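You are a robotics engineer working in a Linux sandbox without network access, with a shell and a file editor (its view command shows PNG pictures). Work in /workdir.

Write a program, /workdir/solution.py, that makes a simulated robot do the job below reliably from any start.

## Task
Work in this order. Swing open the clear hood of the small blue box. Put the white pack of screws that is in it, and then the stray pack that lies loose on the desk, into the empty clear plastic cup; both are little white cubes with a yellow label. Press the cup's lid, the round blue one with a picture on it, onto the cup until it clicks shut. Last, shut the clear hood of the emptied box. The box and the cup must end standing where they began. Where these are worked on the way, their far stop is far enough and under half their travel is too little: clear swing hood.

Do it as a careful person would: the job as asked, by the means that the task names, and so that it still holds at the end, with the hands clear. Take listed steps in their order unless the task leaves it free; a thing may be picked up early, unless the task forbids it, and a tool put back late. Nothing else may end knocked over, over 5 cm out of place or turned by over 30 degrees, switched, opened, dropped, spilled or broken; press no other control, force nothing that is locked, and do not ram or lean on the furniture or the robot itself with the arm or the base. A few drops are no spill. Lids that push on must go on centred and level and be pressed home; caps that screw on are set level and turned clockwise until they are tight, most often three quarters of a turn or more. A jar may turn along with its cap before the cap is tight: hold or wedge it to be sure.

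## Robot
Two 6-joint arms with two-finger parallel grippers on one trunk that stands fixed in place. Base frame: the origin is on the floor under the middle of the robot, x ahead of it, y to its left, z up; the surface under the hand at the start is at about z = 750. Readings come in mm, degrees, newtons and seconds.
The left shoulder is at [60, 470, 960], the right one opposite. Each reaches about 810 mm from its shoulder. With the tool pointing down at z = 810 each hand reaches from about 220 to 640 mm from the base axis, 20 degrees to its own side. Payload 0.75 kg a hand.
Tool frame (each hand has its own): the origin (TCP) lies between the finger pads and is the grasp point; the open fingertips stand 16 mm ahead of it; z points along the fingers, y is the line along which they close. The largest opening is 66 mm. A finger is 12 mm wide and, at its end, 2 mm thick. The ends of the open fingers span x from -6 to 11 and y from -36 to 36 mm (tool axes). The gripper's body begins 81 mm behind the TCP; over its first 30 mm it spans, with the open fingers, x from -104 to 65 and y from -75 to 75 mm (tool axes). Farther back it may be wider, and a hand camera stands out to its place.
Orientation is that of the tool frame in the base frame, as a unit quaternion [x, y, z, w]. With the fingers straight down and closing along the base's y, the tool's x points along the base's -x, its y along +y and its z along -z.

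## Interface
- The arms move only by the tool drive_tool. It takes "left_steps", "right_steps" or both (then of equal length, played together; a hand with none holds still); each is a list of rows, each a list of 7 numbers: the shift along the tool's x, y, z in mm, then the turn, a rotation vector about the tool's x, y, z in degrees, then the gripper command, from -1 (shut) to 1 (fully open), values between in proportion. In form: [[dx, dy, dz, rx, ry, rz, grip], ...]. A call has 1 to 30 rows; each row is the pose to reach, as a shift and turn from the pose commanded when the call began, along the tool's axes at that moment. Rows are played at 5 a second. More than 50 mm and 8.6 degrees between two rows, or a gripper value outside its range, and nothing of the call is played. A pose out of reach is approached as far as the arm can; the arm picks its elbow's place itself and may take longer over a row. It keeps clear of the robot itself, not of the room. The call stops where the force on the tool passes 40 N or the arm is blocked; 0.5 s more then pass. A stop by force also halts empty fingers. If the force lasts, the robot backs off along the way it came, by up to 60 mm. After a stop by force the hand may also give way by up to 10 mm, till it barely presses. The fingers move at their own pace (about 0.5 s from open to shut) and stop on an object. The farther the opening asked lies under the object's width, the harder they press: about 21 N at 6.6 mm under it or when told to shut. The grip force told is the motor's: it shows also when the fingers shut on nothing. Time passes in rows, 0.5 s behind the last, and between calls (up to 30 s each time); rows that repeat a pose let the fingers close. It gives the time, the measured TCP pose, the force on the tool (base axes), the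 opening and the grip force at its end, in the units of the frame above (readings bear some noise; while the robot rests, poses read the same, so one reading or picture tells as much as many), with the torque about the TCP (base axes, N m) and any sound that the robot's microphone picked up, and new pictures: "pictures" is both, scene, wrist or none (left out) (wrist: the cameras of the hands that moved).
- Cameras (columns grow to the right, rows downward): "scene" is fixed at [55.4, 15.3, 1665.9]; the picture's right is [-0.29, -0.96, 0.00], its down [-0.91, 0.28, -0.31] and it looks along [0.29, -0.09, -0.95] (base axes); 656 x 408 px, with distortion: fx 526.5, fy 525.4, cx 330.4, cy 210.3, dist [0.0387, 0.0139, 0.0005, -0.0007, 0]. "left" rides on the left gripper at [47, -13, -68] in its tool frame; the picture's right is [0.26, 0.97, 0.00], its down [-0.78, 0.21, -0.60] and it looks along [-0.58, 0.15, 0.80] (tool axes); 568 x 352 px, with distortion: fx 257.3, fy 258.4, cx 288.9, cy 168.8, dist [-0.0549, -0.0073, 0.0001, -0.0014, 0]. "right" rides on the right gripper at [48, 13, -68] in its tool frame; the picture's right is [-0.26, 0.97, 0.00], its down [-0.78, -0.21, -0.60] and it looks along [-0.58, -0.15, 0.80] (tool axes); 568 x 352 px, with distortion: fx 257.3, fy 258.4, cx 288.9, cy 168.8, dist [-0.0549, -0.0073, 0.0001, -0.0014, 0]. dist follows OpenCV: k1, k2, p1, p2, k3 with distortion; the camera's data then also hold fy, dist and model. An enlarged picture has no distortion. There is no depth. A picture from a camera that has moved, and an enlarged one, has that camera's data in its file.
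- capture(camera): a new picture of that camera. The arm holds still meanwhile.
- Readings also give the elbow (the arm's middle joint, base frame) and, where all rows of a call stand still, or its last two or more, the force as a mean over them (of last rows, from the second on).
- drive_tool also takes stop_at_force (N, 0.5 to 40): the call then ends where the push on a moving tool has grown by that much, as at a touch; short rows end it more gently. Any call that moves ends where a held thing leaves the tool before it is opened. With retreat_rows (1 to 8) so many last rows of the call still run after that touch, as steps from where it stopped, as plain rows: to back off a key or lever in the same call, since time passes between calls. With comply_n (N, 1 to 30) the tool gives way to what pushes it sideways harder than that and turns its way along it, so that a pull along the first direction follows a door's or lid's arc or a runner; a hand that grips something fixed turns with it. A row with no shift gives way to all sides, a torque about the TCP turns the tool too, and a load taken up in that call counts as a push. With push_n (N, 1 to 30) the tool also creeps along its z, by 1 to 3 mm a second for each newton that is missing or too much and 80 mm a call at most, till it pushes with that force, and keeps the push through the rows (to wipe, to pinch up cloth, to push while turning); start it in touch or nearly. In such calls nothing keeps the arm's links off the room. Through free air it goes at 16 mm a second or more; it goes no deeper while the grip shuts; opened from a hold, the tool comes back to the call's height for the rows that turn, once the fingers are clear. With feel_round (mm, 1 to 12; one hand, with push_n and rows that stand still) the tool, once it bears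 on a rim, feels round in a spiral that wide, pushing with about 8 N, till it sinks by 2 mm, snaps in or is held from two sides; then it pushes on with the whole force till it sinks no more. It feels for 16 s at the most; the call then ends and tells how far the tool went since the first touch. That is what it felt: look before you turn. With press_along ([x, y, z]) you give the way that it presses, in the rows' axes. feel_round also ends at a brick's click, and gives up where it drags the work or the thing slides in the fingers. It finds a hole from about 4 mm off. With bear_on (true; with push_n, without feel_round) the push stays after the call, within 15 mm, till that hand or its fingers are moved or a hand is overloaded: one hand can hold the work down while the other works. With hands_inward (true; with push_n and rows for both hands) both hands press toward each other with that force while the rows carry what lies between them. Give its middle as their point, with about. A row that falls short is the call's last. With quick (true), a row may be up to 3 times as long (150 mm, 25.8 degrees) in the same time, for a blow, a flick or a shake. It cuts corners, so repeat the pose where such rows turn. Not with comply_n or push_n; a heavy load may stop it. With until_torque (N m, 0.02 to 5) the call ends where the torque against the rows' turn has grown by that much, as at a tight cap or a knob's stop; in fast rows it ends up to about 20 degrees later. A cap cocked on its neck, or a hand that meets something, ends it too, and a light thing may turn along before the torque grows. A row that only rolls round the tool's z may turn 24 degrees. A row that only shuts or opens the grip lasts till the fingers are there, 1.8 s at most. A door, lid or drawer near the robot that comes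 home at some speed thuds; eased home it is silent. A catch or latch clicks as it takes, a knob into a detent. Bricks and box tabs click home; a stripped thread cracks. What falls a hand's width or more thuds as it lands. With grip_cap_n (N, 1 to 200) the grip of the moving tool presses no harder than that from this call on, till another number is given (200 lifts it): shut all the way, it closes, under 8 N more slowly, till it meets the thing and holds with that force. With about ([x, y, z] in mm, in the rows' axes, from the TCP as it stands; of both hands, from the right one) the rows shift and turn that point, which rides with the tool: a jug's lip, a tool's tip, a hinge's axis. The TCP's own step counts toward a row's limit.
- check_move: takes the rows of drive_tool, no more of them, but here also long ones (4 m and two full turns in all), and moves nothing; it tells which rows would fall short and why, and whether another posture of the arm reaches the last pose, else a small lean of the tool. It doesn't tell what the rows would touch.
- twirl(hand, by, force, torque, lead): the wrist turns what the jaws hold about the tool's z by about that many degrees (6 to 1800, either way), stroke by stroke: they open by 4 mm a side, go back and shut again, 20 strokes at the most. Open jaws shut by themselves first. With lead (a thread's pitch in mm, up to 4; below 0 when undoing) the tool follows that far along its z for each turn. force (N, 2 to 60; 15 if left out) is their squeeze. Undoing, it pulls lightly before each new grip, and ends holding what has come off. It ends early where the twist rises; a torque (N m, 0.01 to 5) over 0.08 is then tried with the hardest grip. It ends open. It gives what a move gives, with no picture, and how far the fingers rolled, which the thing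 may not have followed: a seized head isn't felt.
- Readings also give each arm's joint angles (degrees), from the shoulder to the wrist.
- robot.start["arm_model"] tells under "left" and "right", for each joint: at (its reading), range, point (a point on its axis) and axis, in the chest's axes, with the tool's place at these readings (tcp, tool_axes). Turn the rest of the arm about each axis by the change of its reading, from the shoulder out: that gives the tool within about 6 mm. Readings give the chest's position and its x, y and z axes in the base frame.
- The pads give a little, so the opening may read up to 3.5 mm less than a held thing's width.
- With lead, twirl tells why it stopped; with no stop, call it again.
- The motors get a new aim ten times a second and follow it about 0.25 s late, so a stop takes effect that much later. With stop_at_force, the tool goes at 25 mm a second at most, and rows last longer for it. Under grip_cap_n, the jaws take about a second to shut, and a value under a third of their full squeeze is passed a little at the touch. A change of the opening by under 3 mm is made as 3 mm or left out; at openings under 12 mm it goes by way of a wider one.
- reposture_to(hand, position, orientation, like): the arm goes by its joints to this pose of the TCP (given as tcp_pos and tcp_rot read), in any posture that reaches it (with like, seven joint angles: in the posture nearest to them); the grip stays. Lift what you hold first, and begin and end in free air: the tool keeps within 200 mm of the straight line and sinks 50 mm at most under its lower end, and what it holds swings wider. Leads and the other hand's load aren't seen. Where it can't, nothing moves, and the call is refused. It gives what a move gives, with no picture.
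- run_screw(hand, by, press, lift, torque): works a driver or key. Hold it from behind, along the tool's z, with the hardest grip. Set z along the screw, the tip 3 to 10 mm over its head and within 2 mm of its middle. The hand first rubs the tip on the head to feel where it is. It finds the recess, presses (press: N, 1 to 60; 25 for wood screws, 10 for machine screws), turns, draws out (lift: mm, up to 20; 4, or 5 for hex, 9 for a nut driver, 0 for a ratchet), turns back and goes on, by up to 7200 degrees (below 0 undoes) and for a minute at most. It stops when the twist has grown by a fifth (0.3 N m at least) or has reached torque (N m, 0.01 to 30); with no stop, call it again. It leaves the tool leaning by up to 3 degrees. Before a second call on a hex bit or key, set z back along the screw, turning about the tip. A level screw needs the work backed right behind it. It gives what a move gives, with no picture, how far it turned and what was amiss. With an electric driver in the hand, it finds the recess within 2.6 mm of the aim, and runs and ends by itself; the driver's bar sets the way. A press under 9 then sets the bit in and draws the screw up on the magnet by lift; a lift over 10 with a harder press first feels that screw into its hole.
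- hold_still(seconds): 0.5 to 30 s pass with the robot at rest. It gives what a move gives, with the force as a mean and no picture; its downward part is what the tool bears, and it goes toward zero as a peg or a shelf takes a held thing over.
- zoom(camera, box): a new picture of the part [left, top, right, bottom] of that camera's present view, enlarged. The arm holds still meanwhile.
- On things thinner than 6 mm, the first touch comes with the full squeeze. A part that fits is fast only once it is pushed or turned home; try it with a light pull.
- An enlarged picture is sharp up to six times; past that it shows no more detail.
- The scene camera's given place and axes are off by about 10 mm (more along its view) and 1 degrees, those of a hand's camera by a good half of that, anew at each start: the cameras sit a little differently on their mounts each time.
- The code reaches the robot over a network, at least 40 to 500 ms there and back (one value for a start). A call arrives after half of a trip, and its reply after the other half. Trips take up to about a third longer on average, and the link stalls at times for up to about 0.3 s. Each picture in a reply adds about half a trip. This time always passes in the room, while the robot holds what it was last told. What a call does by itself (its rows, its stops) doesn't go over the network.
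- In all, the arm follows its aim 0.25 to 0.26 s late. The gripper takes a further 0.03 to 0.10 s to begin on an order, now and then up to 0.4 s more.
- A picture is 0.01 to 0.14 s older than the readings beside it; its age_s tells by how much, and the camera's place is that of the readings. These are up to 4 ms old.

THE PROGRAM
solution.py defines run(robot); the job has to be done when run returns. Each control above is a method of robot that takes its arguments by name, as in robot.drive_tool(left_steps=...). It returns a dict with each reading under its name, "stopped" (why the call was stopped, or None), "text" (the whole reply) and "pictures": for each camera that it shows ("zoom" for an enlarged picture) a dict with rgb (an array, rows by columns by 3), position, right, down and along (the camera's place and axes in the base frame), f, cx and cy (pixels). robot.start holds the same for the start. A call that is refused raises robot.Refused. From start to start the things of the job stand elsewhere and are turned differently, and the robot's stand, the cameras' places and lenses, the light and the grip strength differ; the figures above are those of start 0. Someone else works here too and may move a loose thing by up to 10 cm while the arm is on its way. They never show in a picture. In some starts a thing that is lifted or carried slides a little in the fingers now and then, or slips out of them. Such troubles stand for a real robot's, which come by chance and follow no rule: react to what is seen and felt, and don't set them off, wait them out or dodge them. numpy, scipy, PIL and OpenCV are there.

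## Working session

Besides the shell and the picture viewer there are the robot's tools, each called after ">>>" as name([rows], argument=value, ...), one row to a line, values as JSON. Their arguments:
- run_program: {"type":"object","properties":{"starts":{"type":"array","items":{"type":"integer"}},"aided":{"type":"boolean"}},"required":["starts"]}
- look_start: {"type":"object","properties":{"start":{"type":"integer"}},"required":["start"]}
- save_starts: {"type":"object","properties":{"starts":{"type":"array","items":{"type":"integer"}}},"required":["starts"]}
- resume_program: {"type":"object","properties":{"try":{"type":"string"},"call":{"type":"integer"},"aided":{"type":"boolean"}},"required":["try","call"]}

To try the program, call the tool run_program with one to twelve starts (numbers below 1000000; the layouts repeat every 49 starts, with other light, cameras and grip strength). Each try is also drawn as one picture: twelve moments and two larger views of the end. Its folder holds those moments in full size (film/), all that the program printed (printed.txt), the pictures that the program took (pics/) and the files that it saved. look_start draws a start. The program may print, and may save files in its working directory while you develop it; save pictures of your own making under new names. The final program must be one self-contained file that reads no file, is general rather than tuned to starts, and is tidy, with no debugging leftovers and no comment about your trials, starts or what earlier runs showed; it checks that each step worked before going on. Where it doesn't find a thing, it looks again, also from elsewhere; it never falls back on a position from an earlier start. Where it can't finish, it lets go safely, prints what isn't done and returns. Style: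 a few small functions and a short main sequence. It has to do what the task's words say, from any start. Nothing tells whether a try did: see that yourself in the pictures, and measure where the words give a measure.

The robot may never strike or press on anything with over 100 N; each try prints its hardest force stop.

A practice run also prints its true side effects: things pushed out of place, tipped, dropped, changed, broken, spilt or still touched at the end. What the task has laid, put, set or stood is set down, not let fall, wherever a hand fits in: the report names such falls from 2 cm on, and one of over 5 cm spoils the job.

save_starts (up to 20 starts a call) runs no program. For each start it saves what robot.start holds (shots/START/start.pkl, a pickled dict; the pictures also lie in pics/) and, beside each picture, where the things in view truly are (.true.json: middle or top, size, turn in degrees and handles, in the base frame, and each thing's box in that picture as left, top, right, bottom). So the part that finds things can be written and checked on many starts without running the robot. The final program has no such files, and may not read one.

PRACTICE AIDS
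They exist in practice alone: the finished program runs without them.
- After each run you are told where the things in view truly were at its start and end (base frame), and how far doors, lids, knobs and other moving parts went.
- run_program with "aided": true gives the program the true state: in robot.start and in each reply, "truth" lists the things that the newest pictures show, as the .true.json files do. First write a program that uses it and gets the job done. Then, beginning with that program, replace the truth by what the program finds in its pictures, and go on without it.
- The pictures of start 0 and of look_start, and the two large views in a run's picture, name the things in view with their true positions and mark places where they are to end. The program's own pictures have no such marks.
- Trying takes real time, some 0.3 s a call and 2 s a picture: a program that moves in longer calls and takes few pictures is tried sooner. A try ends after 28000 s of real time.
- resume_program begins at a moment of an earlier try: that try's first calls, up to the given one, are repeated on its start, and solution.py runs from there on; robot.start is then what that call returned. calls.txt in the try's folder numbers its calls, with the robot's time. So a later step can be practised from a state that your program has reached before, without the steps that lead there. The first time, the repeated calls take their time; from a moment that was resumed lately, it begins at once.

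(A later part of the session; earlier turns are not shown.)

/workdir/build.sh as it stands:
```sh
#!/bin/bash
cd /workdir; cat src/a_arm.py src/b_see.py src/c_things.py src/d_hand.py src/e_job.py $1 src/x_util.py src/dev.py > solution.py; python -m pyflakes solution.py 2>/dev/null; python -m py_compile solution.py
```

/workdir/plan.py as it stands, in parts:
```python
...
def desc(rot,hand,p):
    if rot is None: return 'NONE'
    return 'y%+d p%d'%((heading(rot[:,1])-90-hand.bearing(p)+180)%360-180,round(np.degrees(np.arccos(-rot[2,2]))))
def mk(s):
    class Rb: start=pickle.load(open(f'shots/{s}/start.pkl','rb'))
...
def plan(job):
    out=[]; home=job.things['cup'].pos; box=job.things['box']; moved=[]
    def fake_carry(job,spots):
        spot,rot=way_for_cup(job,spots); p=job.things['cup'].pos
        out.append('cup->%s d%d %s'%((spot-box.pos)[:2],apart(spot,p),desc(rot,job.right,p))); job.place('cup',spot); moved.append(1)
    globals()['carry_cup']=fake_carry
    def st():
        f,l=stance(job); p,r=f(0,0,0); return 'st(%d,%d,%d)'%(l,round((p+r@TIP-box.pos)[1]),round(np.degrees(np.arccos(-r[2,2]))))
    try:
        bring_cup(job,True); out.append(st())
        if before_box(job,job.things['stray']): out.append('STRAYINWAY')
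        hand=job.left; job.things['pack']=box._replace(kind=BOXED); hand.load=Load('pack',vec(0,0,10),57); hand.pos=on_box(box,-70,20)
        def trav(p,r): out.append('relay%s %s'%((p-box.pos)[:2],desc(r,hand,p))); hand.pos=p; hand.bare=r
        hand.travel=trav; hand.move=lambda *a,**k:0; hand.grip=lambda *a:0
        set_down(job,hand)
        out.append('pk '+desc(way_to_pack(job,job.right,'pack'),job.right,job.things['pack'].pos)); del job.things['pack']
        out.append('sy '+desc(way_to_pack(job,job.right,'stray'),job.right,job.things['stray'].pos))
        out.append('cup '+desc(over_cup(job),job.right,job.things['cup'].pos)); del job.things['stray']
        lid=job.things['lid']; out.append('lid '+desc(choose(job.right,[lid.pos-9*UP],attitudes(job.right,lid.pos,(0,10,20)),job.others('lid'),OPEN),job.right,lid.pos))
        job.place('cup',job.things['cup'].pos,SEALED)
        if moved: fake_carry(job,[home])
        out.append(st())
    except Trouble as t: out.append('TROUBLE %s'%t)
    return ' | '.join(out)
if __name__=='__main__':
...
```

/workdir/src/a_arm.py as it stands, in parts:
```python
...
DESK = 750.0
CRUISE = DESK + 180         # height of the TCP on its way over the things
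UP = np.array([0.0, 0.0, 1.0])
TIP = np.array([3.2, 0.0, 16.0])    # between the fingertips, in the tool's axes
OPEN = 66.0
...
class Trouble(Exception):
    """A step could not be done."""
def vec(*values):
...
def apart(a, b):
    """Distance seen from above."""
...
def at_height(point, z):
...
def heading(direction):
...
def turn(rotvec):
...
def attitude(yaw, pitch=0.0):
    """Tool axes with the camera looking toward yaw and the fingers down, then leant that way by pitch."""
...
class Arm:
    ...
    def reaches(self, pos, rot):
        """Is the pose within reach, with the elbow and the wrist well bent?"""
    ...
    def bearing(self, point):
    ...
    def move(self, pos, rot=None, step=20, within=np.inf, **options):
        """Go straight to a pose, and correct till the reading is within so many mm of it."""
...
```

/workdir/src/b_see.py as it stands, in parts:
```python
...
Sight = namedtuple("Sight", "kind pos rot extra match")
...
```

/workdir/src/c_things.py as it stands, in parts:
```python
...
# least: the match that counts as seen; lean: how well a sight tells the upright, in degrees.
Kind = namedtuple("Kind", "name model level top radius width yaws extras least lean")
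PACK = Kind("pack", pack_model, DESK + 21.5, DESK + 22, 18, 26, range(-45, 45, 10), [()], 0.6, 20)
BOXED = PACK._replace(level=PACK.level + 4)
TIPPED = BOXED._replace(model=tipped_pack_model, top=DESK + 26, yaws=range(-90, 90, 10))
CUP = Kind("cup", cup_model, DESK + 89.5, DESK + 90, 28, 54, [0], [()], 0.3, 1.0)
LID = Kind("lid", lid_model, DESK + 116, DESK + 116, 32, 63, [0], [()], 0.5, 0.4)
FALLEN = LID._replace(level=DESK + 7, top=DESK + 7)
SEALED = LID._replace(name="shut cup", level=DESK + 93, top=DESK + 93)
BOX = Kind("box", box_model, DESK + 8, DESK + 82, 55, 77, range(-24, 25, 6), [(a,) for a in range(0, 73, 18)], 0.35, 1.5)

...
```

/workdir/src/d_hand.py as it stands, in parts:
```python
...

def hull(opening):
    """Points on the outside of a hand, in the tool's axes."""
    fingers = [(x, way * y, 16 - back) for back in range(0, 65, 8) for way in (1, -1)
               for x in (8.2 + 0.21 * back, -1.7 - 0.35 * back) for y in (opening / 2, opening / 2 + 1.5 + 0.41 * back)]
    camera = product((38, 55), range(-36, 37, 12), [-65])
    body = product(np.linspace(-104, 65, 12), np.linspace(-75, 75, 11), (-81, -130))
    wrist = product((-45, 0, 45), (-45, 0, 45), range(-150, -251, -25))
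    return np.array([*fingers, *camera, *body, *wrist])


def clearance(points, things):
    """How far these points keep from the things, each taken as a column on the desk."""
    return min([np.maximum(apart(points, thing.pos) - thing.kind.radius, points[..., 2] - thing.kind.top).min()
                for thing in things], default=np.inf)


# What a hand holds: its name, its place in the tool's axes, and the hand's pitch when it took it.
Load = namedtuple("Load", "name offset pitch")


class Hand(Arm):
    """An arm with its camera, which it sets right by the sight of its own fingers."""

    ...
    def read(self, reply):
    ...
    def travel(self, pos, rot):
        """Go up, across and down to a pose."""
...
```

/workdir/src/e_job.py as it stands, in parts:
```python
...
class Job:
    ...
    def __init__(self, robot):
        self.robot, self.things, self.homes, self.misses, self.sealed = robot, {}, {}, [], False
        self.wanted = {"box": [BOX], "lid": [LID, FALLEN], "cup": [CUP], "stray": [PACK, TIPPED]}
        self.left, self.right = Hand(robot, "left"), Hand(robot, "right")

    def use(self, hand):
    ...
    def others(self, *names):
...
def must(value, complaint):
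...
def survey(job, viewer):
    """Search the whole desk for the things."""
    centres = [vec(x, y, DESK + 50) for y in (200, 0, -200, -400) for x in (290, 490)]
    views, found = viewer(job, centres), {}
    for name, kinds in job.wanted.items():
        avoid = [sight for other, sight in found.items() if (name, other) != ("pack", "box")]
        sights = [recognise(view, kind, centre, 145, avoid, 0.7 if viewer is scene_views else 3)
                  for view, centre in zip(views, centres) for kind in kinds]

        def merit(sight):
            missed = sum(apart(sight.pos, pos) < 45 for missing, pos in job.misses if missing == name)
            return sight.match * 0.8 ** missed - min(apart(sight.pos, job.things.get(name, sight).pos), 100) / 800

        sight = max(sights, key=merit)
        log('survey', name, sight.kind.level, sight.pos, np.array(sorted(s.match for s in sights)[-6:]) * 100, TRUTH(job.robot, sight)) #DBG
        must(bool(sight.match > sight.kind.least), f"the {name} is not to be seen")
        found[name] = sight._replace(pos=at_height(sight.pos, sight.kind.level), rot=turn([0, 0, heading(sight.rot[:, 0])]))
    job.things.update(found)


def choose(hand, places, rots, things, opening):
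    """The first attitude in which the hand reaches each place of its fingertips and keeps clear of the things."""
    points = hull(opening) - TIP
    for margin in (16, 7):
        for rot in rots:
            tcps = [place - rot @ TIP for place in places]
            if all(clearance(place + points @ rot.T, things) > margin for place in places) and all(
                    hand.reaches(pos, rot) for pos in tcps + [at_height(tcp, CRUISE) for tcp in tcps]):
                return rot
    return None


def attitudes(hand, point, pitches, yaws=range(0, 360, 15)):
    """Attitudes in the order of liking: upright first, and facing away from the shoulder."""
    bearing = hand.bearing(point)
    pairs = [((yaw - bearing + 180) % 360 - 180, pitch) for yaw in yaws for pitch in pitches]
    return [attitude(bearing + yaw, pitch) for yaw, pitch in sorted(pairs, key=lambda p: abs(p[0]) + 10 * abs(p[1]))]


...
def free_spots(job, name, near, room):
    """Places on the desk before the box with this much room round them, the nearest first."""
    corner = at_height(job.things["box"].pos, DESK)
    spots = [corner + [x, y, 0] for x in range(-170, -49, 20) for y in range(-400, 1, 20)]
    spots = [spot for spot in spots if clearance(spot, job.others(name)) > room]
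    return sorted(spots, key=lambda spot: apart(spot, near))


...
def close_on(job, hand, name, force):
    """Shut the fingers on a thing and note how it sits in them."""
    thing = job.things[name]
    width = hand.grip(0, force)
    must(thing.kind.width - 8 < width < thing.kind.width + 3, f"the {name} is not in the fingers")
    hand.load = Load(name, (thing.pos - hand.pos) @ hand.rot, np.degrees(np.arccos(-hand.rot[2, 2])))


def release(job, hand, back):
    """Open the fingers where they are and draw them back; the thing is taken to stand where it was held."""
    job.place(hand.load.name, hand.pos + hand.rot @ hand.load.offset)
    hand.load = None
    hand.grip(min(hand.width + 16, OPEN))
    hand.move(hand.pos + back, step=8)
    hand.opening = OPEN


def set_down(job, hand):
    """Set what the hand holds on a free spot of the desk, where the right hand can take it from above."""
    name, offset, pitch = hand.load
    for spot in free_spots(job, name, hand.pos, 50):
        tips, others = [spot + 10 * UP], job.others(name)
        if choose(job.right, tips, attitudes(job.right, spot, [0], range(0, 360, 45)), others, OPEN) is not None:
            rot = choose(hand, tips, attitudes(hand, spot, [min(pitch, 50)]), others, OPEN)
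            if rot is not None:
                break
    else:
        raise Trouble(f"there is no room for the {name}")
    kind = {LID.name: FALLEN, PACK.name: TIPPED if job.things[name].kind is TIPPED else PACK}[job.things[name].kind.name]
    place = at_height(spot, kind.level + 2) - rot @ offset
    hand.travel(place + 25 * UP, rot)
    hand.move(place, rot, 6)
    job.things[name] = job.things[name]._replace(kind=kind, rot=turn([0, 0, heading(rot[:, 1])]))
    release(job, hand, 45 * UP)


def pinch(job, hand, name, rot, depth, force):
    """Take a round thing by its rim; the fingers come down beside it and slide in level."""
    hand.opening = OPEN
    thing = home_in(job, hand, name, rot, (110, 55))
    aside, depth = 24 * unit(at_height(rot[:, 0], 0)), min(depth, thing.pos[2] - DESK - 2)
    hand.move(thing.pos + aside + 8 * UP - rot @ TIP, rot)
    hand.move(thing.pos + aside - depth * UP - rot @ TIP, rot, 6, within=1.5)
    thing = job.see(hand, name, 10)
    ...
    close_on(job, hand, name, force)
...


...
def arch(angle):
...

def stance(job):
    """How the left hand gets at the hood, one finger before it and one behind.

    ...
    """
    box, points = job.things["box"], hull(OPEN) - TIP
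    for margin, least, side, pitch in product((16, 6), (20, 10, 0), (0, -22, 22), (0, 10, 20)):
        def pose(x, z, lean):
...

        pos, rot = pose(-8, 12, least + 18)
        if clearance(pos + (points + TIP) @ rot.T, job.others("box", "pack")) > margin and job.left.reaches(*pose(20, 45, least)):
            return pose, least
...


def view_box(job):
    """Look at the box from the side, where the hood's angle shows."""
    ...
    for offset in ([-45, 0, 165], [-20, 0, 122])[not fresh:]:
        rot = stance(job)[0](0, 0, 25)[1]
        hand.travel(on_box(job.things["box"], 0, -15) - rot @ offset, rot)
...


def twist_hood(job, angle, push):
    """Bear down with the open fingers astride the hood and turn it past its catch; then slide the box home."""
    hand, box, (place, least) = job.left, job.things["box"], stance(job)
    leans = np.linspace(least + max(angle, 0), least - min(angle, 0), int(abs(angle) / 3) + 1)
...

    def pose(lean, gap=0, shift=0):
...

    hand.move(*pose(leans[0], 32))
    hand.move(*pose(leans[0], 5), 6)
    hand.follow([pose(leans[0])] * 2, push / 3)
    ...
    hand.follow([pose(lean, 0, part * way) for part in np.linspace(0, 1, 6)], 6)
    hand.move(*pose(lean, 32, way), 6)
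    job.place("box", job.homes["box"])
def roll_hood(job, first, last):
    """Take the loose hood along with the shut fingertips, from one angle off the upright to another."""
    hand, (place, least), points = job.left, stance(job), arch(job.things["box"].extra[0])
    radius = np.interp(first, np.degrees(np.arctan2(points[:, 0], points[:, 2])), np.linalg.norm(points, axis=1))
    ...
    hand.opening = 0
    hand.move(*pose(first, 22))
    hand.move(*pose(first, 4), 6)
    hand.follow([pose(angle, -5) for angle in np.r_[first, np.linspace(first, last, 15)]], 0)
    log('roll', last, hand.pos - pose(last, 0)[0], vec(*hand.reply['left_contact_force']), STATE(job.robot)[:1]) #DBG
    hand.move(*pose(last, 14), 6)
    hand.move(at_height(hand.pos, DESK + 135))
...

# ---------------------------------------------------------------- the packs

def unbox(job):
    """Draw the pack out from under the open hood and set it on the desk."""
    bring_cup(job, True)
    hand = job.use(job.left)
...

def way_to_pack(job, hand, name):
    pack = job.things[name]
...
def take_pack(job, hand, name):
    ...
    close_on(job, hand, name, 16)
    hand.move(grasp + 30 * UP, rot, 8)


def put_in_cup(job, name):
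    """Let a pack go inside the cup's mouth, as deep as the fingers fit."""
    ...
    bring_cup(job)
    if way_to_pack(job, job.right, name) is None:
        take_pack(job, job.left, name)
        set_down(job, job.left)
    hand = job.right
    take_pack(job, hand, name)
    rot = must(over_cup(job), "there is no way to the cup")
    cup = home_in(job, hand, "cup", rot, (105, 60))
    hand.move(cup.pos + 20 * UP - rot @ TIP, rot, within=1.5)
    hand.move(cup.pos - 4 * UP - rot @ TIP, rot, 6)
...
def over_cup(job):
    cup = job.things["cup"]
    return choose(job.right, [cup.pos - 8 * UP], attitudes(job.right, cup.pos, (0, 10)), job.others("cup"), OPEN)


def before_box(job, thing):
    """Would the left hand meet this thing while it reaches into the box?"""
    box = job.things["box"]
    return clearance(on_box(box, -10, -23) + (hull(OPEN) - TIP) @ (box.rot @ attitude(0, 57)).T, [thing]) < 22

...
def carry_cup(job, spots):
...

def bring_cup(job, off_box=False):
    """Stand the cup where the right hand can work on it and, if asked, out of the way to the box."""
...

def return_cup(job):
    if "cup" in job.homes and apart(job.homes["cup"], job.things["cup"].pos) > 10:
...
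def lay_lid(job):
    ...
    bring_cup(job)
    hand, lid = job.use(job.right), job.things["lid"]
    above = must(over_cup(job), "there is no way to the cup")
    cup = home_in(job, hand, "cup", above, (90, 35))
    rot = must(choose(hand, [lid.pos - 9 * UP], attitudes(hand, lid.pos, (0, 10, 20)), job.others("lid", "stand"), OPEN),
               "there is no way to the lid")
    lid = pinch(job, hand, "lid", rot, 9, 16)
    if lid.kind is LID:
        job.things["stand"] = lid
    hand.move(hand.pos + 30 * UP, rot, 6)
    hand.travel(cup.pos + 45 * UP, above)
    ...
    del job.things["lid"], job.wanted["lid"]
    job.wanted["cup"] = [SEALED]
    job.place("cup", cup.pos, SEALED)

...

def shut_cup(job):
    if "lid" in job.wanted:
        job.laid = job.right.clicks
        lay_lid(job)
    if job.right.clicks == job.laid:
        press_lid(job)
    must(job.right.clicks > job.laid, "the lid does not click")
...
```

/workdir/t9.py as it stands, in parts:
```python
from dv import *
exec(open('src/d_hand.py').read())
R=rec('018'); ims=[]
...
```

View /workdir/v/a.png

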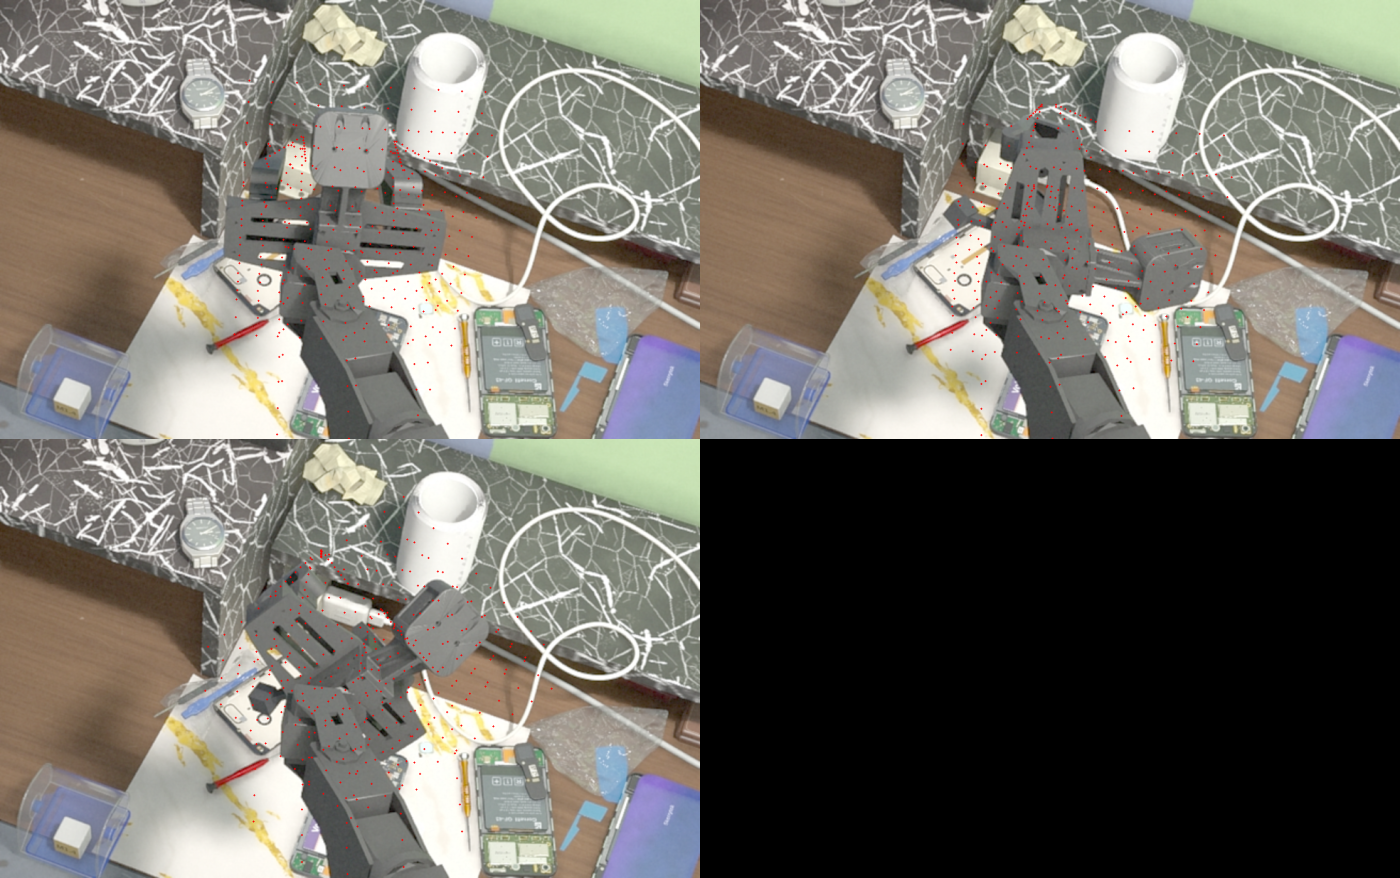

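```bash
cd /workdir; python - <<'E'
s=open('src/d_hand.py').read()
old=s[s.index("def hull"):s.index("# What a hand holds")]
new='''def hull(opening):
    """Points on the outside of a hand, from between its fingertips, in the tool's axes."""
    fingers = [(x, way * (opening / 2 + y), 16 - back) for back in range(0, 97, 8) for way in (1, -1)
               for x in (8.2 + 0.21 * back, max(-1.7 - 0.35 * back, -29)) for y in (0, min(1.5 + 0.41 * back, 24))]
    camera = product((38, 55), range(-26, 27, 13), [-64])
    body = [(x, y, z) for x in np.linspace(-104, 65, 14) for z in (-81, -130)
            for y in np.linspace(-1, 1, 11) * np.interp(x, (-104, -26, 26, 65), (26, 75, 75, 30))]
    wrist = product((-45, 0, 45), (-45, 0, 45), range(-150, -251, -25))
    return np.array([*fingers, *camera, *body, *wrist]) - TIP


def clearance(points, things):
    """How far these points keep from the things, each taken as a round or square column on the desk."""
    gaps = [np.inf]
    for thing in things:
        kind, beyond = thing.kind, np.abs((points - thing.pos) @ thing.rot)[..., :2] - thing.kind.square
        beside = np.linalg.norm(np.maximum(beyond, 0), axis=-1) + kind.square - kind.width / 2
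        gaps.append(np.maximum(beside, points[..., 2] - kind.top).min())
    return min(gaps)


'''
s=s.replace(old,new)
open('src/d_hand.py','w').write(s)
s=open('src/c_things.py').read()
s=s.replace("radius width yaws","radius width square yaws").replace("18, 26, range","18, 26, 10, range").replace("28, 54, [0]","28, 54, 0, [0]").replace("32, 63, [0]","32, 63, 0, [0]").replace("55, 77, range","55, 84, 35, range")
open('src/c_things.py','w').write(s)
s=open('src/e_job.py').read()
s=s.replace("points = hull(opening) - TIP","points = hull(opening)").replace('job.things["box"], hull(OPEN) - TIP','job.things["box"], hull(OPEN)').replace("(hull(OPEN) - TIP) @","hull(OPEN) @")
s=s.replace('''    return [attitude(bearing + yaw, pitch) for yaw, pitch in sorted(pairs, key=lambda p: abs(p[0]) + 10 * abs(p[1]))]''',
'''    pairs.sort(key=lambda pair: abs(pair[0]) + 10 * pair[1])
    return [attitude(bearing + yaw, pitch) for yaw, pitch in pairs if abs(yaw) <= 95]''')
old=s[s.index("def set_down"):s.index("def pinch")]
new='''def way_to(job, hand, name, pitches, thing=None):
    """The attitude in which to take a thing, or one that would lie so; a pack is taken by two of its sides."""
    thing = thing or job.things[name]
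    yaws = heading(thing.rot[:, 0]) + np.arange(0, 360, 90 if thing.kind.square else 15)
    tips = at_height(thing.pos, max(thing.kind.top - 11, DESK + 2))
    return choose(hand, [tips], attitudes(hand, tips, pitches, yaws), job.others(name), min(thing.kind.width + 18, OPEN))


def spot_for(job, hand, kind):
    """A spot for what the hand holds where the right hand can take it from above: its pose there, and the hand's attitude."""
    name, _, pitch = hand.load
    for spot in free_spots(job, name, hand.pos, 60):
        rot = choose(hand, [spot + 10 * UP], attitudes(hand, spot, [min(pitch, 50)]), job.others(name), OPEN)
        if rot is not None:
            thing = Sight(kind, at_height(spot, kind.level), turn([0, 0, heading(rot[:, 1])]), (), 1)
            if way_to(job, job.right, name, [0], thing) is not None:
                return thing, rot
    raise Trouble(f"there is no room for the {name}")


def set_down(job, hand):
    name, offset, _ = hand.load
    kind = job.things[name].kind
    thing, rot = spot_for(job, hand, {id(BOXED): PACK, id(LID): FALLEN}.get(id(kind), kind))
    place = thing.pos + 2 * UP - rot @ offset
    hand.travel(place + 25 * UP, rot)
    hand.move(place, rot, 6)
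    job.things[name] = thing
    release(job, hand, 45 * UP)


'''
s=s.replace(old,new)
old=s[s.index("def way_to_pack"):s.index("    hand.opening = OPEN\n    pack = home_in")]
s=s.replace(old,'''def take_pack(job, hand, name, rot):
    job.use(hand)
''')
s=s.replace('''    if way_to_pack(job, job.right, name) is None:
        take_pack(job, job.left, name)
        set_down(job, job.left)
    hand = job.right
    take_pack(job, hand, name)
''','''    hand = job.right
    if way_to(job, hand, name, (0, 15)) is None:
        move_pack(job, name)
    take_pack(job, hand, name, must(way_to(job, hand, name, (0, 15)), f"there is no way to the {name}"))
''')
s=s.replace('''def put_in_cup(job, name):''','''def move_pack(job, name):
    """Fetch a pack from where it lies awkwardly to a free spot."""
    for hand in (job.right, job.left):
        rot = way_to(job, hand, name, (0, 15, 30, 40, 50))
        if rot is not None:
            take_pack(job, hand, name, rot)
            return set_down(job, hand)


def put_in_cup(job, name):''')
s=s.replace('''    cup = job.things["cup"]
    return choose(job.right, [cup.pos - 8 * UP], attitudes(job.right, cup.pos, (0, 10)), job.others("cup"), OPEN)
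''','''    return way_to(job, job.right, "cup", (0, 10))
''')
s=s.replace('''    rot = must(choose(hand, [lid.pos - 9 * UP], attitudes(hand, lid.pos, (0, 10, 20)), job.others("lid", "stand"), OPEN),
               "there is no way to the lid")
''','''    rot = must(way_to(job, hand, "lid", (0, 10, 20, 30)), "there is no way to the lid")
''').replace('''hand, lid = job.use(job.right), job.things["lid"]
    above''','''hand = job.use(job.right)
    above''')
s=s.replace('''        job.things["stand"] = lid
''','''        job.things["stand"] = lid._replace(kind=STAND)
''')
open('src/e_job.py','w').write(s)
s=open('src/c_things.py').read()
s=s.replace("SEALED = LID","STAND = LID._replace(top=DESK + 108, radius=18, width=36)\nSEALED = LID")
open('src/c_things.py','w').write(s)
s=open('plan.py').read()
s=s.replace("way_to_pack(job,job.right,'pack')","way_to(job,job.right,'pack',(0,15))").replace("way_to_pack(job,job.right,'stray')","way_to(job,job.right,'stray',(0,15,30,40,50))").replace("choose(job.right,[lid.pos-9*UP],attitudes(job.right,lid.pos,(0,10,20)),job.others('lid'),OPEN)","way_to(job,job.right,'lid',(0,10,20,30))")
s=s.replace("return ' | '.join(out)","return '|'.join(out).replace('st(20,0,0)','.').replace(' p0','').replace('. ',' ').replace('.]',']').replace('  ',' ')")
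open('plan.py','w').write(s)
E
python plan.py
```

```text
0 cup->[ -90 -140] d178 y-34 p30|.|relay[-117 -36] y+30 p50|pk y-93|sy y-81 p30|cup y+3|lid y-4|cup->[-85 38] d178 y-26 p30|st(10,-22,0) 0s
1 cup->[ -90 -140] d57 y-7|.|relay[-112 -13] y-18 p50|pk y-42|sy y+29|cup y-2|lid y+5|cup->[-94 -83] d57 y-2|st(20,0,20) 0s
2 cup->[ -50 -140] d60 y-5 p10|.|relay[-137 -56] y+28 p50|pk y+0|sy y+21 p40|cup y-3|lid y+0|cup->[-35 -81] d60 y-3 p10|. 0s
3 .|relay[-166 -193] y-65 p50|pk y+7|sy y+67|cup y-4 p10|lid y-4 p10|. 1s
4 .|relay[-97 -76] y+26 p50|pk y+4 p15|sy y+28|cup y+32|lid y+0|. 0s
6 .|relay[-117 -116] y+27 p50|pk y+2|sy y-43 p30|cup y-4|lid y-6|. 1s
7 .|relay[-112 -13] y-18 p50|pk y-42|sy y-82 p15|cup y+2|lid y+5|. 0s
8 .|relay[-177 -116] y+28 p50|pk y+1|sy y-27|cup y+0|lid y-2|. 1s
9 .|relay[-152 -73] y-18 p50|pk y-41|sy y-2|cup y+5|lid y+2|. 0s
10 cup->[-170 -140] d31 y+2|.|relay[-112 -13] y-18 p50|pk y-42|sy y+47|cup y+4|lid y+5|cup->[-165 -109] d31 y+4|. 0s
11 cup->[-170 -140] d110 y-4 p10|.|relay[-137 -56] y+28 p50|pk y-89|sy y-65 p15|cup y+0|lid y+0|cup->[-169 -30] d110 y+0 p10|st(20,0,20) 1s
12 .|relay[-112 -13] y-18 p50|pk y-42|sy y+32|cup y-6|lid y+5|. 0s
13 .|relay[-152 -73] y-18 p50|pk y-41|sy y+33|cup y+0|lid y+2|. 0s
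14 st(20,0,10)|relay[-132 -33] y-19 p50|pk y-38|sy y-3|cup y+7|lid y-7|st(20,0,10) 0s
15 cup->[ -70 -140] d83 y+1|.|relay[-137 -56] y+28 p50|pk y+0|sy y-54|cup y-4|lid y+0|cup->[-123 -75] d83 y-4|st(20,0,20) 0s
16 .|relay[-97 -76] y+26 p50|pk y-85 p15|sy y-27 p15|cup y-2|lid y+0|. 0s
17 .|relay[-177 -278] y+44 p50|pk y+28|sy y-47|cup y+3 p10|lid y-4 p10|. 1s
18 .|relay[-112 -13] y-18 p50|pk y-42|sy y-33|cup y-5|lid y+5|. 0s
19 .|relay[-97 -76] y+26 p50|pk y+4 p15|sy y-78 p15|cup y+33|lid y+0|. 0s
20 cup->[ -90 -140] d45 y-2 p10|.|relay[-177 -76] y+28 p50|pk y+2|sy y-81|cup y-2|lid y+2|cup->[ -57 -109] d45 y-2 p10|st(20,0,10) 0s
21 st(20,0,10)|relay[-132 -33] y-19 p50|pk y-38|sy y+60 p15|cup y+7|lid y-7|st(20,0,10) 0s
22 cup->[-110 -140] d95 y+4 p20|.|relay[-157 -216] y+33 p50|pk y+13|sy y+8|cup y-4|lid y+2|cup->[-112 -45] d95 y-4 p20|st(20,22,20) 1s
23 .|relay[-97 -76] y+26 p50|pk y+4 p15|sy y+20|cup y-5|lid y+0|. 0s
24 cup->[ -50 -180] d112 y+4 p30|.|relay[-152 -73] y-18 p50|pk y-41|sy y+16|cup y+3|lid y+2|cup->[ 44 -119] d112 y+3 p30|. 1s
25 .|relay[-112 -13] y-18 p50|pk y-42|sy y+40|cup y+0|lid y+5|. 0s
26 cup->[-150 -140] d143 y+15 p40|.|relay[-177 -256] y+34 p50|pk y+11|sy y+15|cup y+4|lid y-2|cup->[-117  0] d143 y+19 p40|st(0,-22,20) 1s
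27 cup->[ -50 -220] d215 y+0 p20|.|relay[-97 -76] y+26 p50|pk y+4 p15|sy y-11|cup y+3|lid y+0|cup->[-106 -12] d215 y+18 p20|st(0,22,20) 1s
28 .|relay[-137 -56] y+28 p50|pk y+0|sy y-39|cup y-3|lid y+0|. 0s
29 .|relay[-177 -116] y+28 p50|pk y+1|sy y+91 p40|cup y-4 p10|lid y-2|. 1s
30 st(20,0,10)|relay[-132 -33] y-19 p50|pk y-38|sy y+35 p15|cup y+42|lid y-7|st(20,0,10) 0s
31 cup->[ -90 -140] d143 y-4 p30|.|relay[-137 -218] y+48 p50|pk y+21|sy y+15|cup y+5|lid y-6|cup->[-123  0] d143 y+5 p30|st(0,0,0) 1s
32 .|relay[-117 -116] y+27 p50|pk y+2|sy y+39 p30|cup y+0|lid y-6|. 1s
33 cup->[-150 -140] d57 y+4 p20|.|TROUBLE there is no room for the pack 1s
34 .|relay[-137 -76] y+31 p50|pk y+84|sy y+8|cup y-7|lid y+4|. 0s
35 .|relay[-112 -13] y-18 p50|pk y-42|sy y+32 p30|cup y+10|lid y+5|. 0s
36 cup->[-110 -140] d61 y+6 p10|.|relay[-157 -216] y+33 p50|pk y+13|sy y-63 p30|cup y-3|lid y+2|cup->[-118 -79] d61 y-3 p10|st(20,0,20) 1s
37 .|relay[-152 -73] y-18 p50|pk y-41|sy y-77 p30|cup y-18|lid y+2|. 0s
38 cup->[-150 -140] d149 y+14 p40|.|relay[-177 -238] y+48 p50|pk y+24|sy NONE|cup y+4|lid y-2|cup->[-124  7] d149 y+19 p40|st(0,0,10) 1s
39 cup->[-170 -140] d74 y-4 p10|.|relay[ -68 -193] y-47 p50|pk y+25|sy y-18|cup y-1|lid y-6|cup->[-164 -66] d74 y-1 p10|. 1s
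40 .|relay[-117 -36] y+30 p50|pk y+86|sy y-13|cup y-1|lid y-4|. 0s
41 cup->[-170 -140] d113 y-3 p20|.|relay[ -68 -193] y-51 p50|pk y+29|sy y-48 p30|cup y+2|lid y-2|cup->[-181 -27] d113 y+2 p20|. 1s
42 .|relay[-152 -73] y-18 p50|pk y-41|sy y-84|cup y+1|lid y+2|. 0s
43 .|relay[-97 -76] y+26 p50|pk y-85 p15|sy y-44|cup y-2|lid y+0|. 0s
44 cup->[ -90 -140] d95 y+7 p20|.|relay[-177 -76] y+28 p50|pk y+2|sy y+19|cup y-2|lid y+2|cup->[-84 -45] d95 y-2 p20|st(20,22,20) 0s
45 .|relay[-117 -36] y+30 p50|pk y-93|sy y+13|cup y-3|lid y-4|. 0s
46 cup->[-130 -140] d33 y-4|.|relay[-177 -218] y+56 p50|pk y+12|sy NONE|cup y-2|lid y+4|cup->[-129 -107] d33 y-2|st(20,0,10) 0s
47 .|relay[ -68 -193] y-51 p50|pk y+29|sy y-20|cup y+1|lid y-2|. 0s
48 cup->[-170 -140] d68 y+2|.|relay[-175 -315] y+29 p50|pk y+79|sy y-78 p15|cup y-7|lid y+4|cup->[-198 -78] d68 y-7|. 1s
```

```bash
cd /workdir; cat > t10.py <<'E'
from plan import *
import plan
for s in (2,6,29,36,37,38,41,46,0,32,35):
    job=mk(s); st=job.things['stray']; lid=job.things['lid']; h=job.right
    tips=at_height(st.pos,761); res=[]
    for k in range(4):
        for p in (-40,-30,-15,0,15,30,40,50):
            yaw=heading(st.rot[:,0])+90*k; rot=attitude(yaw,p); pts=tips+hull(44)@rot.T
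            c=clearance(pts,[lid]); hi=pts[pts[:,2]>845]; c2=min(clearance(hi,[lid]),clearance(pts,[lid._replace(kind=STAND)]))
            ok=h.reaches(tips-rot@TIP,rot) and h.reaches(at_height(tips-rot@TIP,CRUISE),rot)
            if ok and c2>4: res.append('y%d p%d:%d/%d'%((yaw-h.bearing(tips)+180)%360-180,p,c,c2))
    print(s,'d',int(apart(st.pos,lid.pos)),'dir',int(heading(lid.pos-st.pos)-h.bearing(tips)),res)
E
python t10.py
```

```text
2 d 61 dir 4 ['y-158 p-40:23/37', 'y-68 p40:3/7', 'y-68 p50:6/18', 'y21 p40:23/27', 'y111 p-40:5/12']
6 d 105 dir 0 ['y46 p15:9/9', 'y46 p30:26/26', 'y46 p40:41/41', 'y136 p-40:55/67', 'y136 p-30:50/50', 'y136 p-15:27/27', 'y136 p0:7/7', 'y-133 p-40:55/67', 'y-133 p-30:50/50', 'y-133 p-15:27/27', 'y-133 p0:7/7', 'y-43 p15:9/9', 'y-43 p30:26/26', 'y-43 p40:41/41']
29 d 66 dir 21 ['y-88 p-40:10/18', 'y91 p40:9/11', 'y91 p50:11/19']
36 d 90 dir -13 ['y26 p15:6/6', 'y26 p40:32/32', 'y116 p-40:39/51', 'y116 p-30:35/35', 'y116 p-15:12/12', 'y-153 p-40:42/55', 'y-153 p-15:13/13', 'y-63 p30:19/19', 'y-63 p40:29/29', 'y-63 p50:40/45']
37 d 57 dir -33 ['y102 p-40:9/22', 'y102 p-30:7/7', 'y-77 p30:8/10', 'y-77 p40:9/19', 'y-77 p50:9/23']
38 d 81 dir -97 ['y37 p-15:4/4', 'y127 p-40:31/44', 'y127 p-30:27/27', 'y127 p-15:4/4', 'y-52 p30:15/15', 'y-52 p40:27/27', 'y-52 p50:32/39']
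41 d 85 dir -27 ['y-48 p15:7/7', 'y-48 p30:26/26', 'y-48 p40:38/38', 'y-48 p50:45/53', 'y41 p30:6/6', 'y41 p40:18/18', 'y41 p50:29/32', 'y131 p-40:44/58', 'y131 p-30:43/43', 'y131 p-15:13/13', 'y-138 p-40:28/34', 'y-138 p-30:19/19']
46 d 59 dir -125 ['y53 p-40:27/39', 'y53 p-30:22/22', 'y-126 p30:16/16', 'y-126 p40:27/27', 'y-36 p50:-4/8']
0 d 96 dir -67 ['y-81 p15:9/9', 'y-81 p30:29/29', 'y-81 p40:42/42', 'y-81 p50:59/67', 'y98 p-40:58/72', 'y98 p-30:57/57', 'y98 p-15:27/27']
32 d 96 dir 74 ['y39 p15:6/6', 'y39 p30:26/26', 'y39 p40:38/38', 'y39 p50:50/57', 'y129 p30:19/19', 'y129 p40:32/32', 'y129 p50:44/48', 'y-140 p-40:49/63', 'y-140 p-30:46/46', 'y-140 p-15:19/19', 'y-50 p-40:43/53', 'y-50 p-30:38/38', 'y-50 p-15:15/15']
35 d 101 dir -34 ['y122 p-40:58/72', 'y122 p-30:56/56', 'y122 p-15:27/27', 'y-147 p-40:44/49', 'y-147 p-30:34/34', 'y-57 p15:9/9', 'y-57 p30:28/28', 'y-57 p40:42/42', 'y-57 p50:59/67', 'y32 p30:20/20']
```

```bash
cd /workdir; python - <<'E'
s=open('src/e_job.py').read()
def rep(a,b,n=1):
    global s
    assert s.count(a)>=1,a
    s=s.replace(a,b)
rep("self.robot, self.things, self.homes, self.misses, self.sealed = robot, {}, {}, [], False","self.robot, self.things, self.homes, self.misses = robot, {}, {}, []")
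rep('''    """Search the whole desk for the things."""''','''    """Search the whole desk for the things, and set their places right by a close look at the box."""''')
rep('''    job.things.update(found)
''','''    job.things.update(found)
    shift = view_box(job).pos - found.pop("box").pos
    for name, sight in found.items():
        job.place(name, sight.pos + shift)
''')
rep("pairs.sort(key=lambda pair: abs(pair[0]) + 10 * pair[1])","pairs.sort(key=lambda pair: abs(pair[0]) + 10 * abs(pair[1]))")
rep('''    """Places on the desk before the box with this much room round them, the nearest first."""
    corner = at_height(job.things["box"].pos, DESK)
    spots = [corner + [x, y, 0] for x in range(-170, -49, 20) for y in range(-400, 1, 20)]
    spots = [spot for spot in spots if clearance(spot, job.others(name)) > room]
    return sorted(spots, key=lambda spot: apart(spot, near))
''','''    """Places on the desk before the box with this much room round them, the near and roomy ones first."""
    corner = at_height(job.things["box"].pos, DESK)
    spots = [corner + [x, y, 0] for x in range(-170, -49, 20) for y in range(-400, 1, 20)]
    rated = [(spot, clearance(spot, job.others(name))) for spot in spots]
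    rated.sort(key=lambda pair: apart(pair[0], near) - 3 * min(pair[1], 85))
    return [spot for spot, free in rated if free > room]
''')
rep("np.degrees(np.arccos(-hand.rot[2, 2])))","-np.degrees(np.arcsin(hand.rot[2, 0])))")
rep('''    for spot in free_spots(job, name, hand.pos, 60):
''','''    for lean, spot in product((0, 15), free_spots(job, name, hand.pos, 55)):
''')
rep("way_to(job, job.right, name, [0], thing)","way_to(job, job.right, name, [lean], thing)")
rep('''def stance(job):''','''def stance(job, things):''')
rep('''job.others("box", "pack")) > margin''','''things) > margin''')
rep("stance(job)[0](0, 0, 25)[1]","stance(job, [])[0](0, 0, 25)[1]")
rep('job.things["box"], stance(job)','job.things["box"], stance(job, job.others("box", "pack"))')
rep('''    hand, (place, least), points = job.left, stance(job), arch(job.things["box"].extra[0])''','''    hand, (place, least) = job.left, stance(job, job.others("box", "pack"))
    points = arch(job.things["box"].extra[0])''')
rep("    hand.move(*pose(leans[0], 32))\n    hand.move(*pose(leans[0], 5), 6)","    hand.move(*pose(leans[0], 60))\n    hand.move(*pose(leans[0], 5), 8)")
rep("hand.move(*pose(lean, 32, way), 6)","hand.move(*pose(lean, 55, way), 8)")
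rep("    hand.move(*pose(first, 22))\n    hand.move(*pose(first, 4), 6)","    hand.move(*pose(first, 35))\n    hand.move(*pose(first, 4), 7)")
rep("    hand.move(*pose(last, 14), 6)","    hand.move(*pose(last, 8), 6)")
rep("(0, 15, 30, 40, 50)","ANY_PITCH")
rep("# ---------------------------------------------------------------- the packs\n","# ---------------------------------------------------------------- the packs\n\nANY_PITCH = (0, 15, -15, 30, -30, 40, -40)\n\n")
rep("    hand.move(grasp + 30 * UP, rot, 8)\n","    hand.move(grasp - 45 * rot[:, 2] + 5 * UP, rot, 8)\n")
old=s[s.index("def bring_cup"):s.index("def return_cup")]
rep(old,'''def suits_cup(job, spot):
    """With the cup on this spot, could the hands get at it, into the box and at the stray pack?"""
    trial = copy(job)
    trial.things = dict(job.things)
    trial.place("cup", spot + vec(10, 15, 0))
    return not before_box(trial, trial.things["cup"]) and way_to(trial, job.right, "cup", [0]) is not None and (
        "stray" not in job.things or any(way_to(trial, hand, "stray", ANY_PITCH) is not None for hand in (job.right, job.left)))


def bring_cup(job, off_box=False):
    """Stand the cup where the right hand can work on it and, if asked, out of the way to the box."""
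    cup = job.things["cup"]
    if over_cup(job) is None or off_box and before_box(job, cup):
        carry_cup(job, (spot for spot in free_spots(job, "cup", cup.pos, 65) if suits_cup(job, spot)))


''')
rep('''    job.wanted["cup"] = [SEALED]
''','''    job.wanted["cup"] = [SEALED, FALLEN]
''')
rep('''def shut_cup(job):
''','''def shut_cup(job):
    if job.things["cup"].kind is FALLEN:
        del job.wanted["cup"]
        job.wanted.update(lid=[FALLEN], cup=[CUP])
        raise Trouble("the lid has come off the cup")
''')
open('src/e_job.py','w').write(s)
s=open('plan.py').read()
s=s.replace("f,l=stance(job)","f,l=stance(job,job.others('box','pack'))").replace("(0,15,30,40,50)","ANY_PITCH").replace("round(np.degrees(np.arccos(-rot[2,2]))))\ndef mk","round(-np.degrees(np.arcsin(rot[2,0]))))\ndef mk")
open('plan.py','w').write(s)
E
./build.sh; python plan.py | cut -c1-170 | sed 's/relay/r/; s/ p50//; s/cup->/c/g'
```

```text
0 c[ -90 -140] d178 y-34 p30|.|r[-137 -36] y+32|pk y-5|sy y-81 p30|cup y+3|lid y-4|c[-85 38] d178 y-26 p30|st(10,-22,0) 0s
1 c[ -90 -140] d57 y-7|.|r[-137 -16] y+29|pk y+0|sy y+29|cup y-2|lid y+5|c[-94 -83] d57 y-2|st(20,0,20) 0s
2 c[ -50 -140] d60 y-5 p10|.|r[-137 -56] y+28|pk y+0|sy y+21 p40|cup y-3|lid y+0|c[-35 -81] d60 y-3 p10|. 0s
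3 .|r[-166 -193] y-65|pk y+7|sy y+67|cup y-4 p10|lid y-4 p10|. 1s
4 .|r[-137 -56] y+28|pk y+0|sy y+28|cup y+32|lid y+0|. 0s
6 .|r[-157 -96] y+29|pk y-2|sy y-43 p30|cup y-4|lid y-6|. 1s
7 .|r[-137 -16] y+29|pk y+0|sy y-82 p15|cup y+2|lid y+5|. 0s
8 .|r[-177 -116] y+28|pk y+1|sy y-27|cup y+0|lid y-2|. 1s
9 .|r[-152 -73] y-18|pk y-41|sy y-2|cup y+5|lid y+2|. 0s
10 c[-130 -140] d46 y+2|.|r[-137 -16] y+29|pk y+0|sy y-42|cup y-6|lid y+5|c[-165 -109] d46 y-6|. 0s
11 c[-170 -140] d110 y-4 p10|.|r[-170 -32] y-29|pk y+25|sy y-65 p15|cup y+0|lid y+0|c[-169 -30] d110 y+0 p10|st(20,0,20) 1s
12 .|r[-137 -16] y+29|pk y+0|sy y+32|cup y-6|lid y+5|. 0s
13 .|r[-152 -73] y-18|pk y-41|sy y+33|cup y+0|lid y+2|. 0s
14 st(20,0,10)|r[-132 -33] y-19|pk y-38|sy y-3|cup y+7|lid y-7|st(20,0,10) 0s
15 c[ -50 -140] d97 y+1|.|r[-137 -56] y+28|pk y+0|sy y+35|cup y-3|lid y+0|c[-123 -75] d97 y-3|st(20,0,20) 0s
16 .|r[-170 -32] y-29|pk y+25|sy y-27 p15|cup y-2|lid y+0|. 0s
17 .|r[-177 -278] y+44|pk y+28|sy y-47|cup y+3 p10|lid y-4 p10|. 1s
18 .|r[-137 -16] y+29|pk y+0|sy y-33|cup y-5|lid y+5|. 0s
19 .|r[-137 -56] y+28|pk y+0|sy y-78 p15|cup y+33|lid y+0|. 0s
20 c[ -70 -160] d52 y-2 p10|.|r[-152 -73] y-18|pk y-41|sy y-81|cup y+0|lid y+2|c[ -57 -109] d52 y+0 p10|st(20,0,10) 1s
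21 st(20,0,10)|r[-132 -33] y-19|pk y-38|sy y+60 p15|cup y+7|lid y-7|st(20,0,10) 0s
22 c[-110 -140] d95 y+4 p20|.|r[-177 -76] y+28|pk y-87|sy y+8|cup y-4|lid y+2|c[-112 -45] d95 y-4 p20|st(20,22,20) 1s
23 .|r[-137 -56] y+28|pk y+0|sy y+20|cup y-5|lid y+0|. 0s
24 c[ -50 -200] d124 y-10 p30|.|r[-152 -73] y-18|pk y-41|sy y+16|cup y+5|lid y+2|c[ 44 -119] d124 y+5 p30|. 1s
25 .|r[-137 -16] y+29|pk y+0|sy y+40|cup y+0|lid y+5|. 0s
26 c[-170 -140] d149 y-29 p40|.|r[ -68 -193] y-51|pk y+29|sy y+15|cup y+2|lid y-2|c[-117  0] d149 y-27 p40|st(0,-22,20) 1s
27 c[ -50 -220] d215 y+0 p20|.|r[-137 -56] y+28|pk y+0|sy y-11|cup y+3|lid y+0|c[-106 -12] d215 y+18 p20|st(0,22,20) 0s
28 .|r[-137 -56] y+28|pk y+0|sy y-39|cup y-3|lid y+0|. 0s
29 .|r[-177 -116] y+28|pk y+1|sy y-88 p-40|cup y-4 p10|lid y-2|. 1s
30 st(20,0,10)|r[-132 -33] y-19|pk y-38|sy y+35 p15|cup y+42|lid y-7|st(20,0,10) 0s
31 c[ -90 -160] d163 y-4 p30|.|r[-150 -92] y-30|pk y-62 p15|sy y+15|cup y+6|lid y-6|c[-123  0] d163 y+6 p30|st(0,0,0) 1s
32 .|r[-117 -116] y+27|pk y+2|sy y+39 p30|cup y+0|lid y-6|. 1s
33 c[-130 -160] d67 y+4 p20|.|r[-174 -333] y+6|pk y+78|sy y-38|cup y+7|lid y-2|c[-115 -94] d67 y+7 p20|st(20,0,20) 1s
34 .|r[-137 -76] y+31|pk y+84|sy y+8|cup y-7|lid y+4|. 0s
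35 .|r[-137 -16] y+29|pk y+0|sy y+32 p30|cup y+10|lid y+5|. 0s
36 c[-110 -140] d61 y+6 p10|.|r[-177 -76] y+28|pk y-87|sy y-63 p30|cup y-3|lid y+2|c[-118 -79] d61 y-3 p10|st(20,0,20) 1s
37 .|r[-152 -73] y-18|pk y-41|sy y-77 p30|cup y-18|lid y+2|. 0s
38 c[-170 -140] d154 y+29 p40|.|r[-177 -238] y+48|pk y+24|sy y-52 p30|cup y+2|lid y-2|c[-124  7] d154 y-27 p40|st(0,0,10) 1s
39 c[-170 -140] d74 y-4 p10|.|r[ -68 -193] y-47|pk y+25|sy y-18|cup y-1|lid y-6|c[-164 -66] d74 y-1 p10|. 1s
40 .|r[-170 -12] y-25|pk y+20|sy y-13|cup y-1|lid y-4|. 0s
41 c[-170 -140] d113 y-3 p20|.|r[ -68 -193] y-51|pk y+29|sy y-48 p30|cup y+2|lid y-2|c[-181 -27] d113 y+2 p20|. 1s
42 .|r[-152 -73] y-18|pk y-41|sy y-84|cup y+1|lid y+2|. 0s
43 .|r[-137 -56] y+28|pk y+0|sy y-44|cup y-2|lid y+0|. 0s
44 c[-110 -140] d98 y+7 p20|.|r[-177 -76] y+28|pk y-87|sy y+19|cup y-4|lid y+2|c[-84 -45] d98 y-4 p20|st(20,22,20) 1s
45 .|r[-137 -36] y+32|pk y-5|sy y+13|cup y-3|lid y-4|. 0s
46 c[-170 -140] d52 y-4|.|r[ -85 -195] y-72|pk y-10|sy y+53 p-30|cup y-7|lid y+4|c[-129 -107] d52 y-7|st(20,0,10) 1s
47 .|r[ -68 -193] y-51|pk y+29|sy y-20|cup y+1|lid y-2|. 0s
48 c[-170 -140] d68 y+2|.|r[ -50 -212] y-29|pk y+39|sy y-78 p15|cup y-7|lid y+4|c[-198 -78] d68 y-7|. 1s
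```

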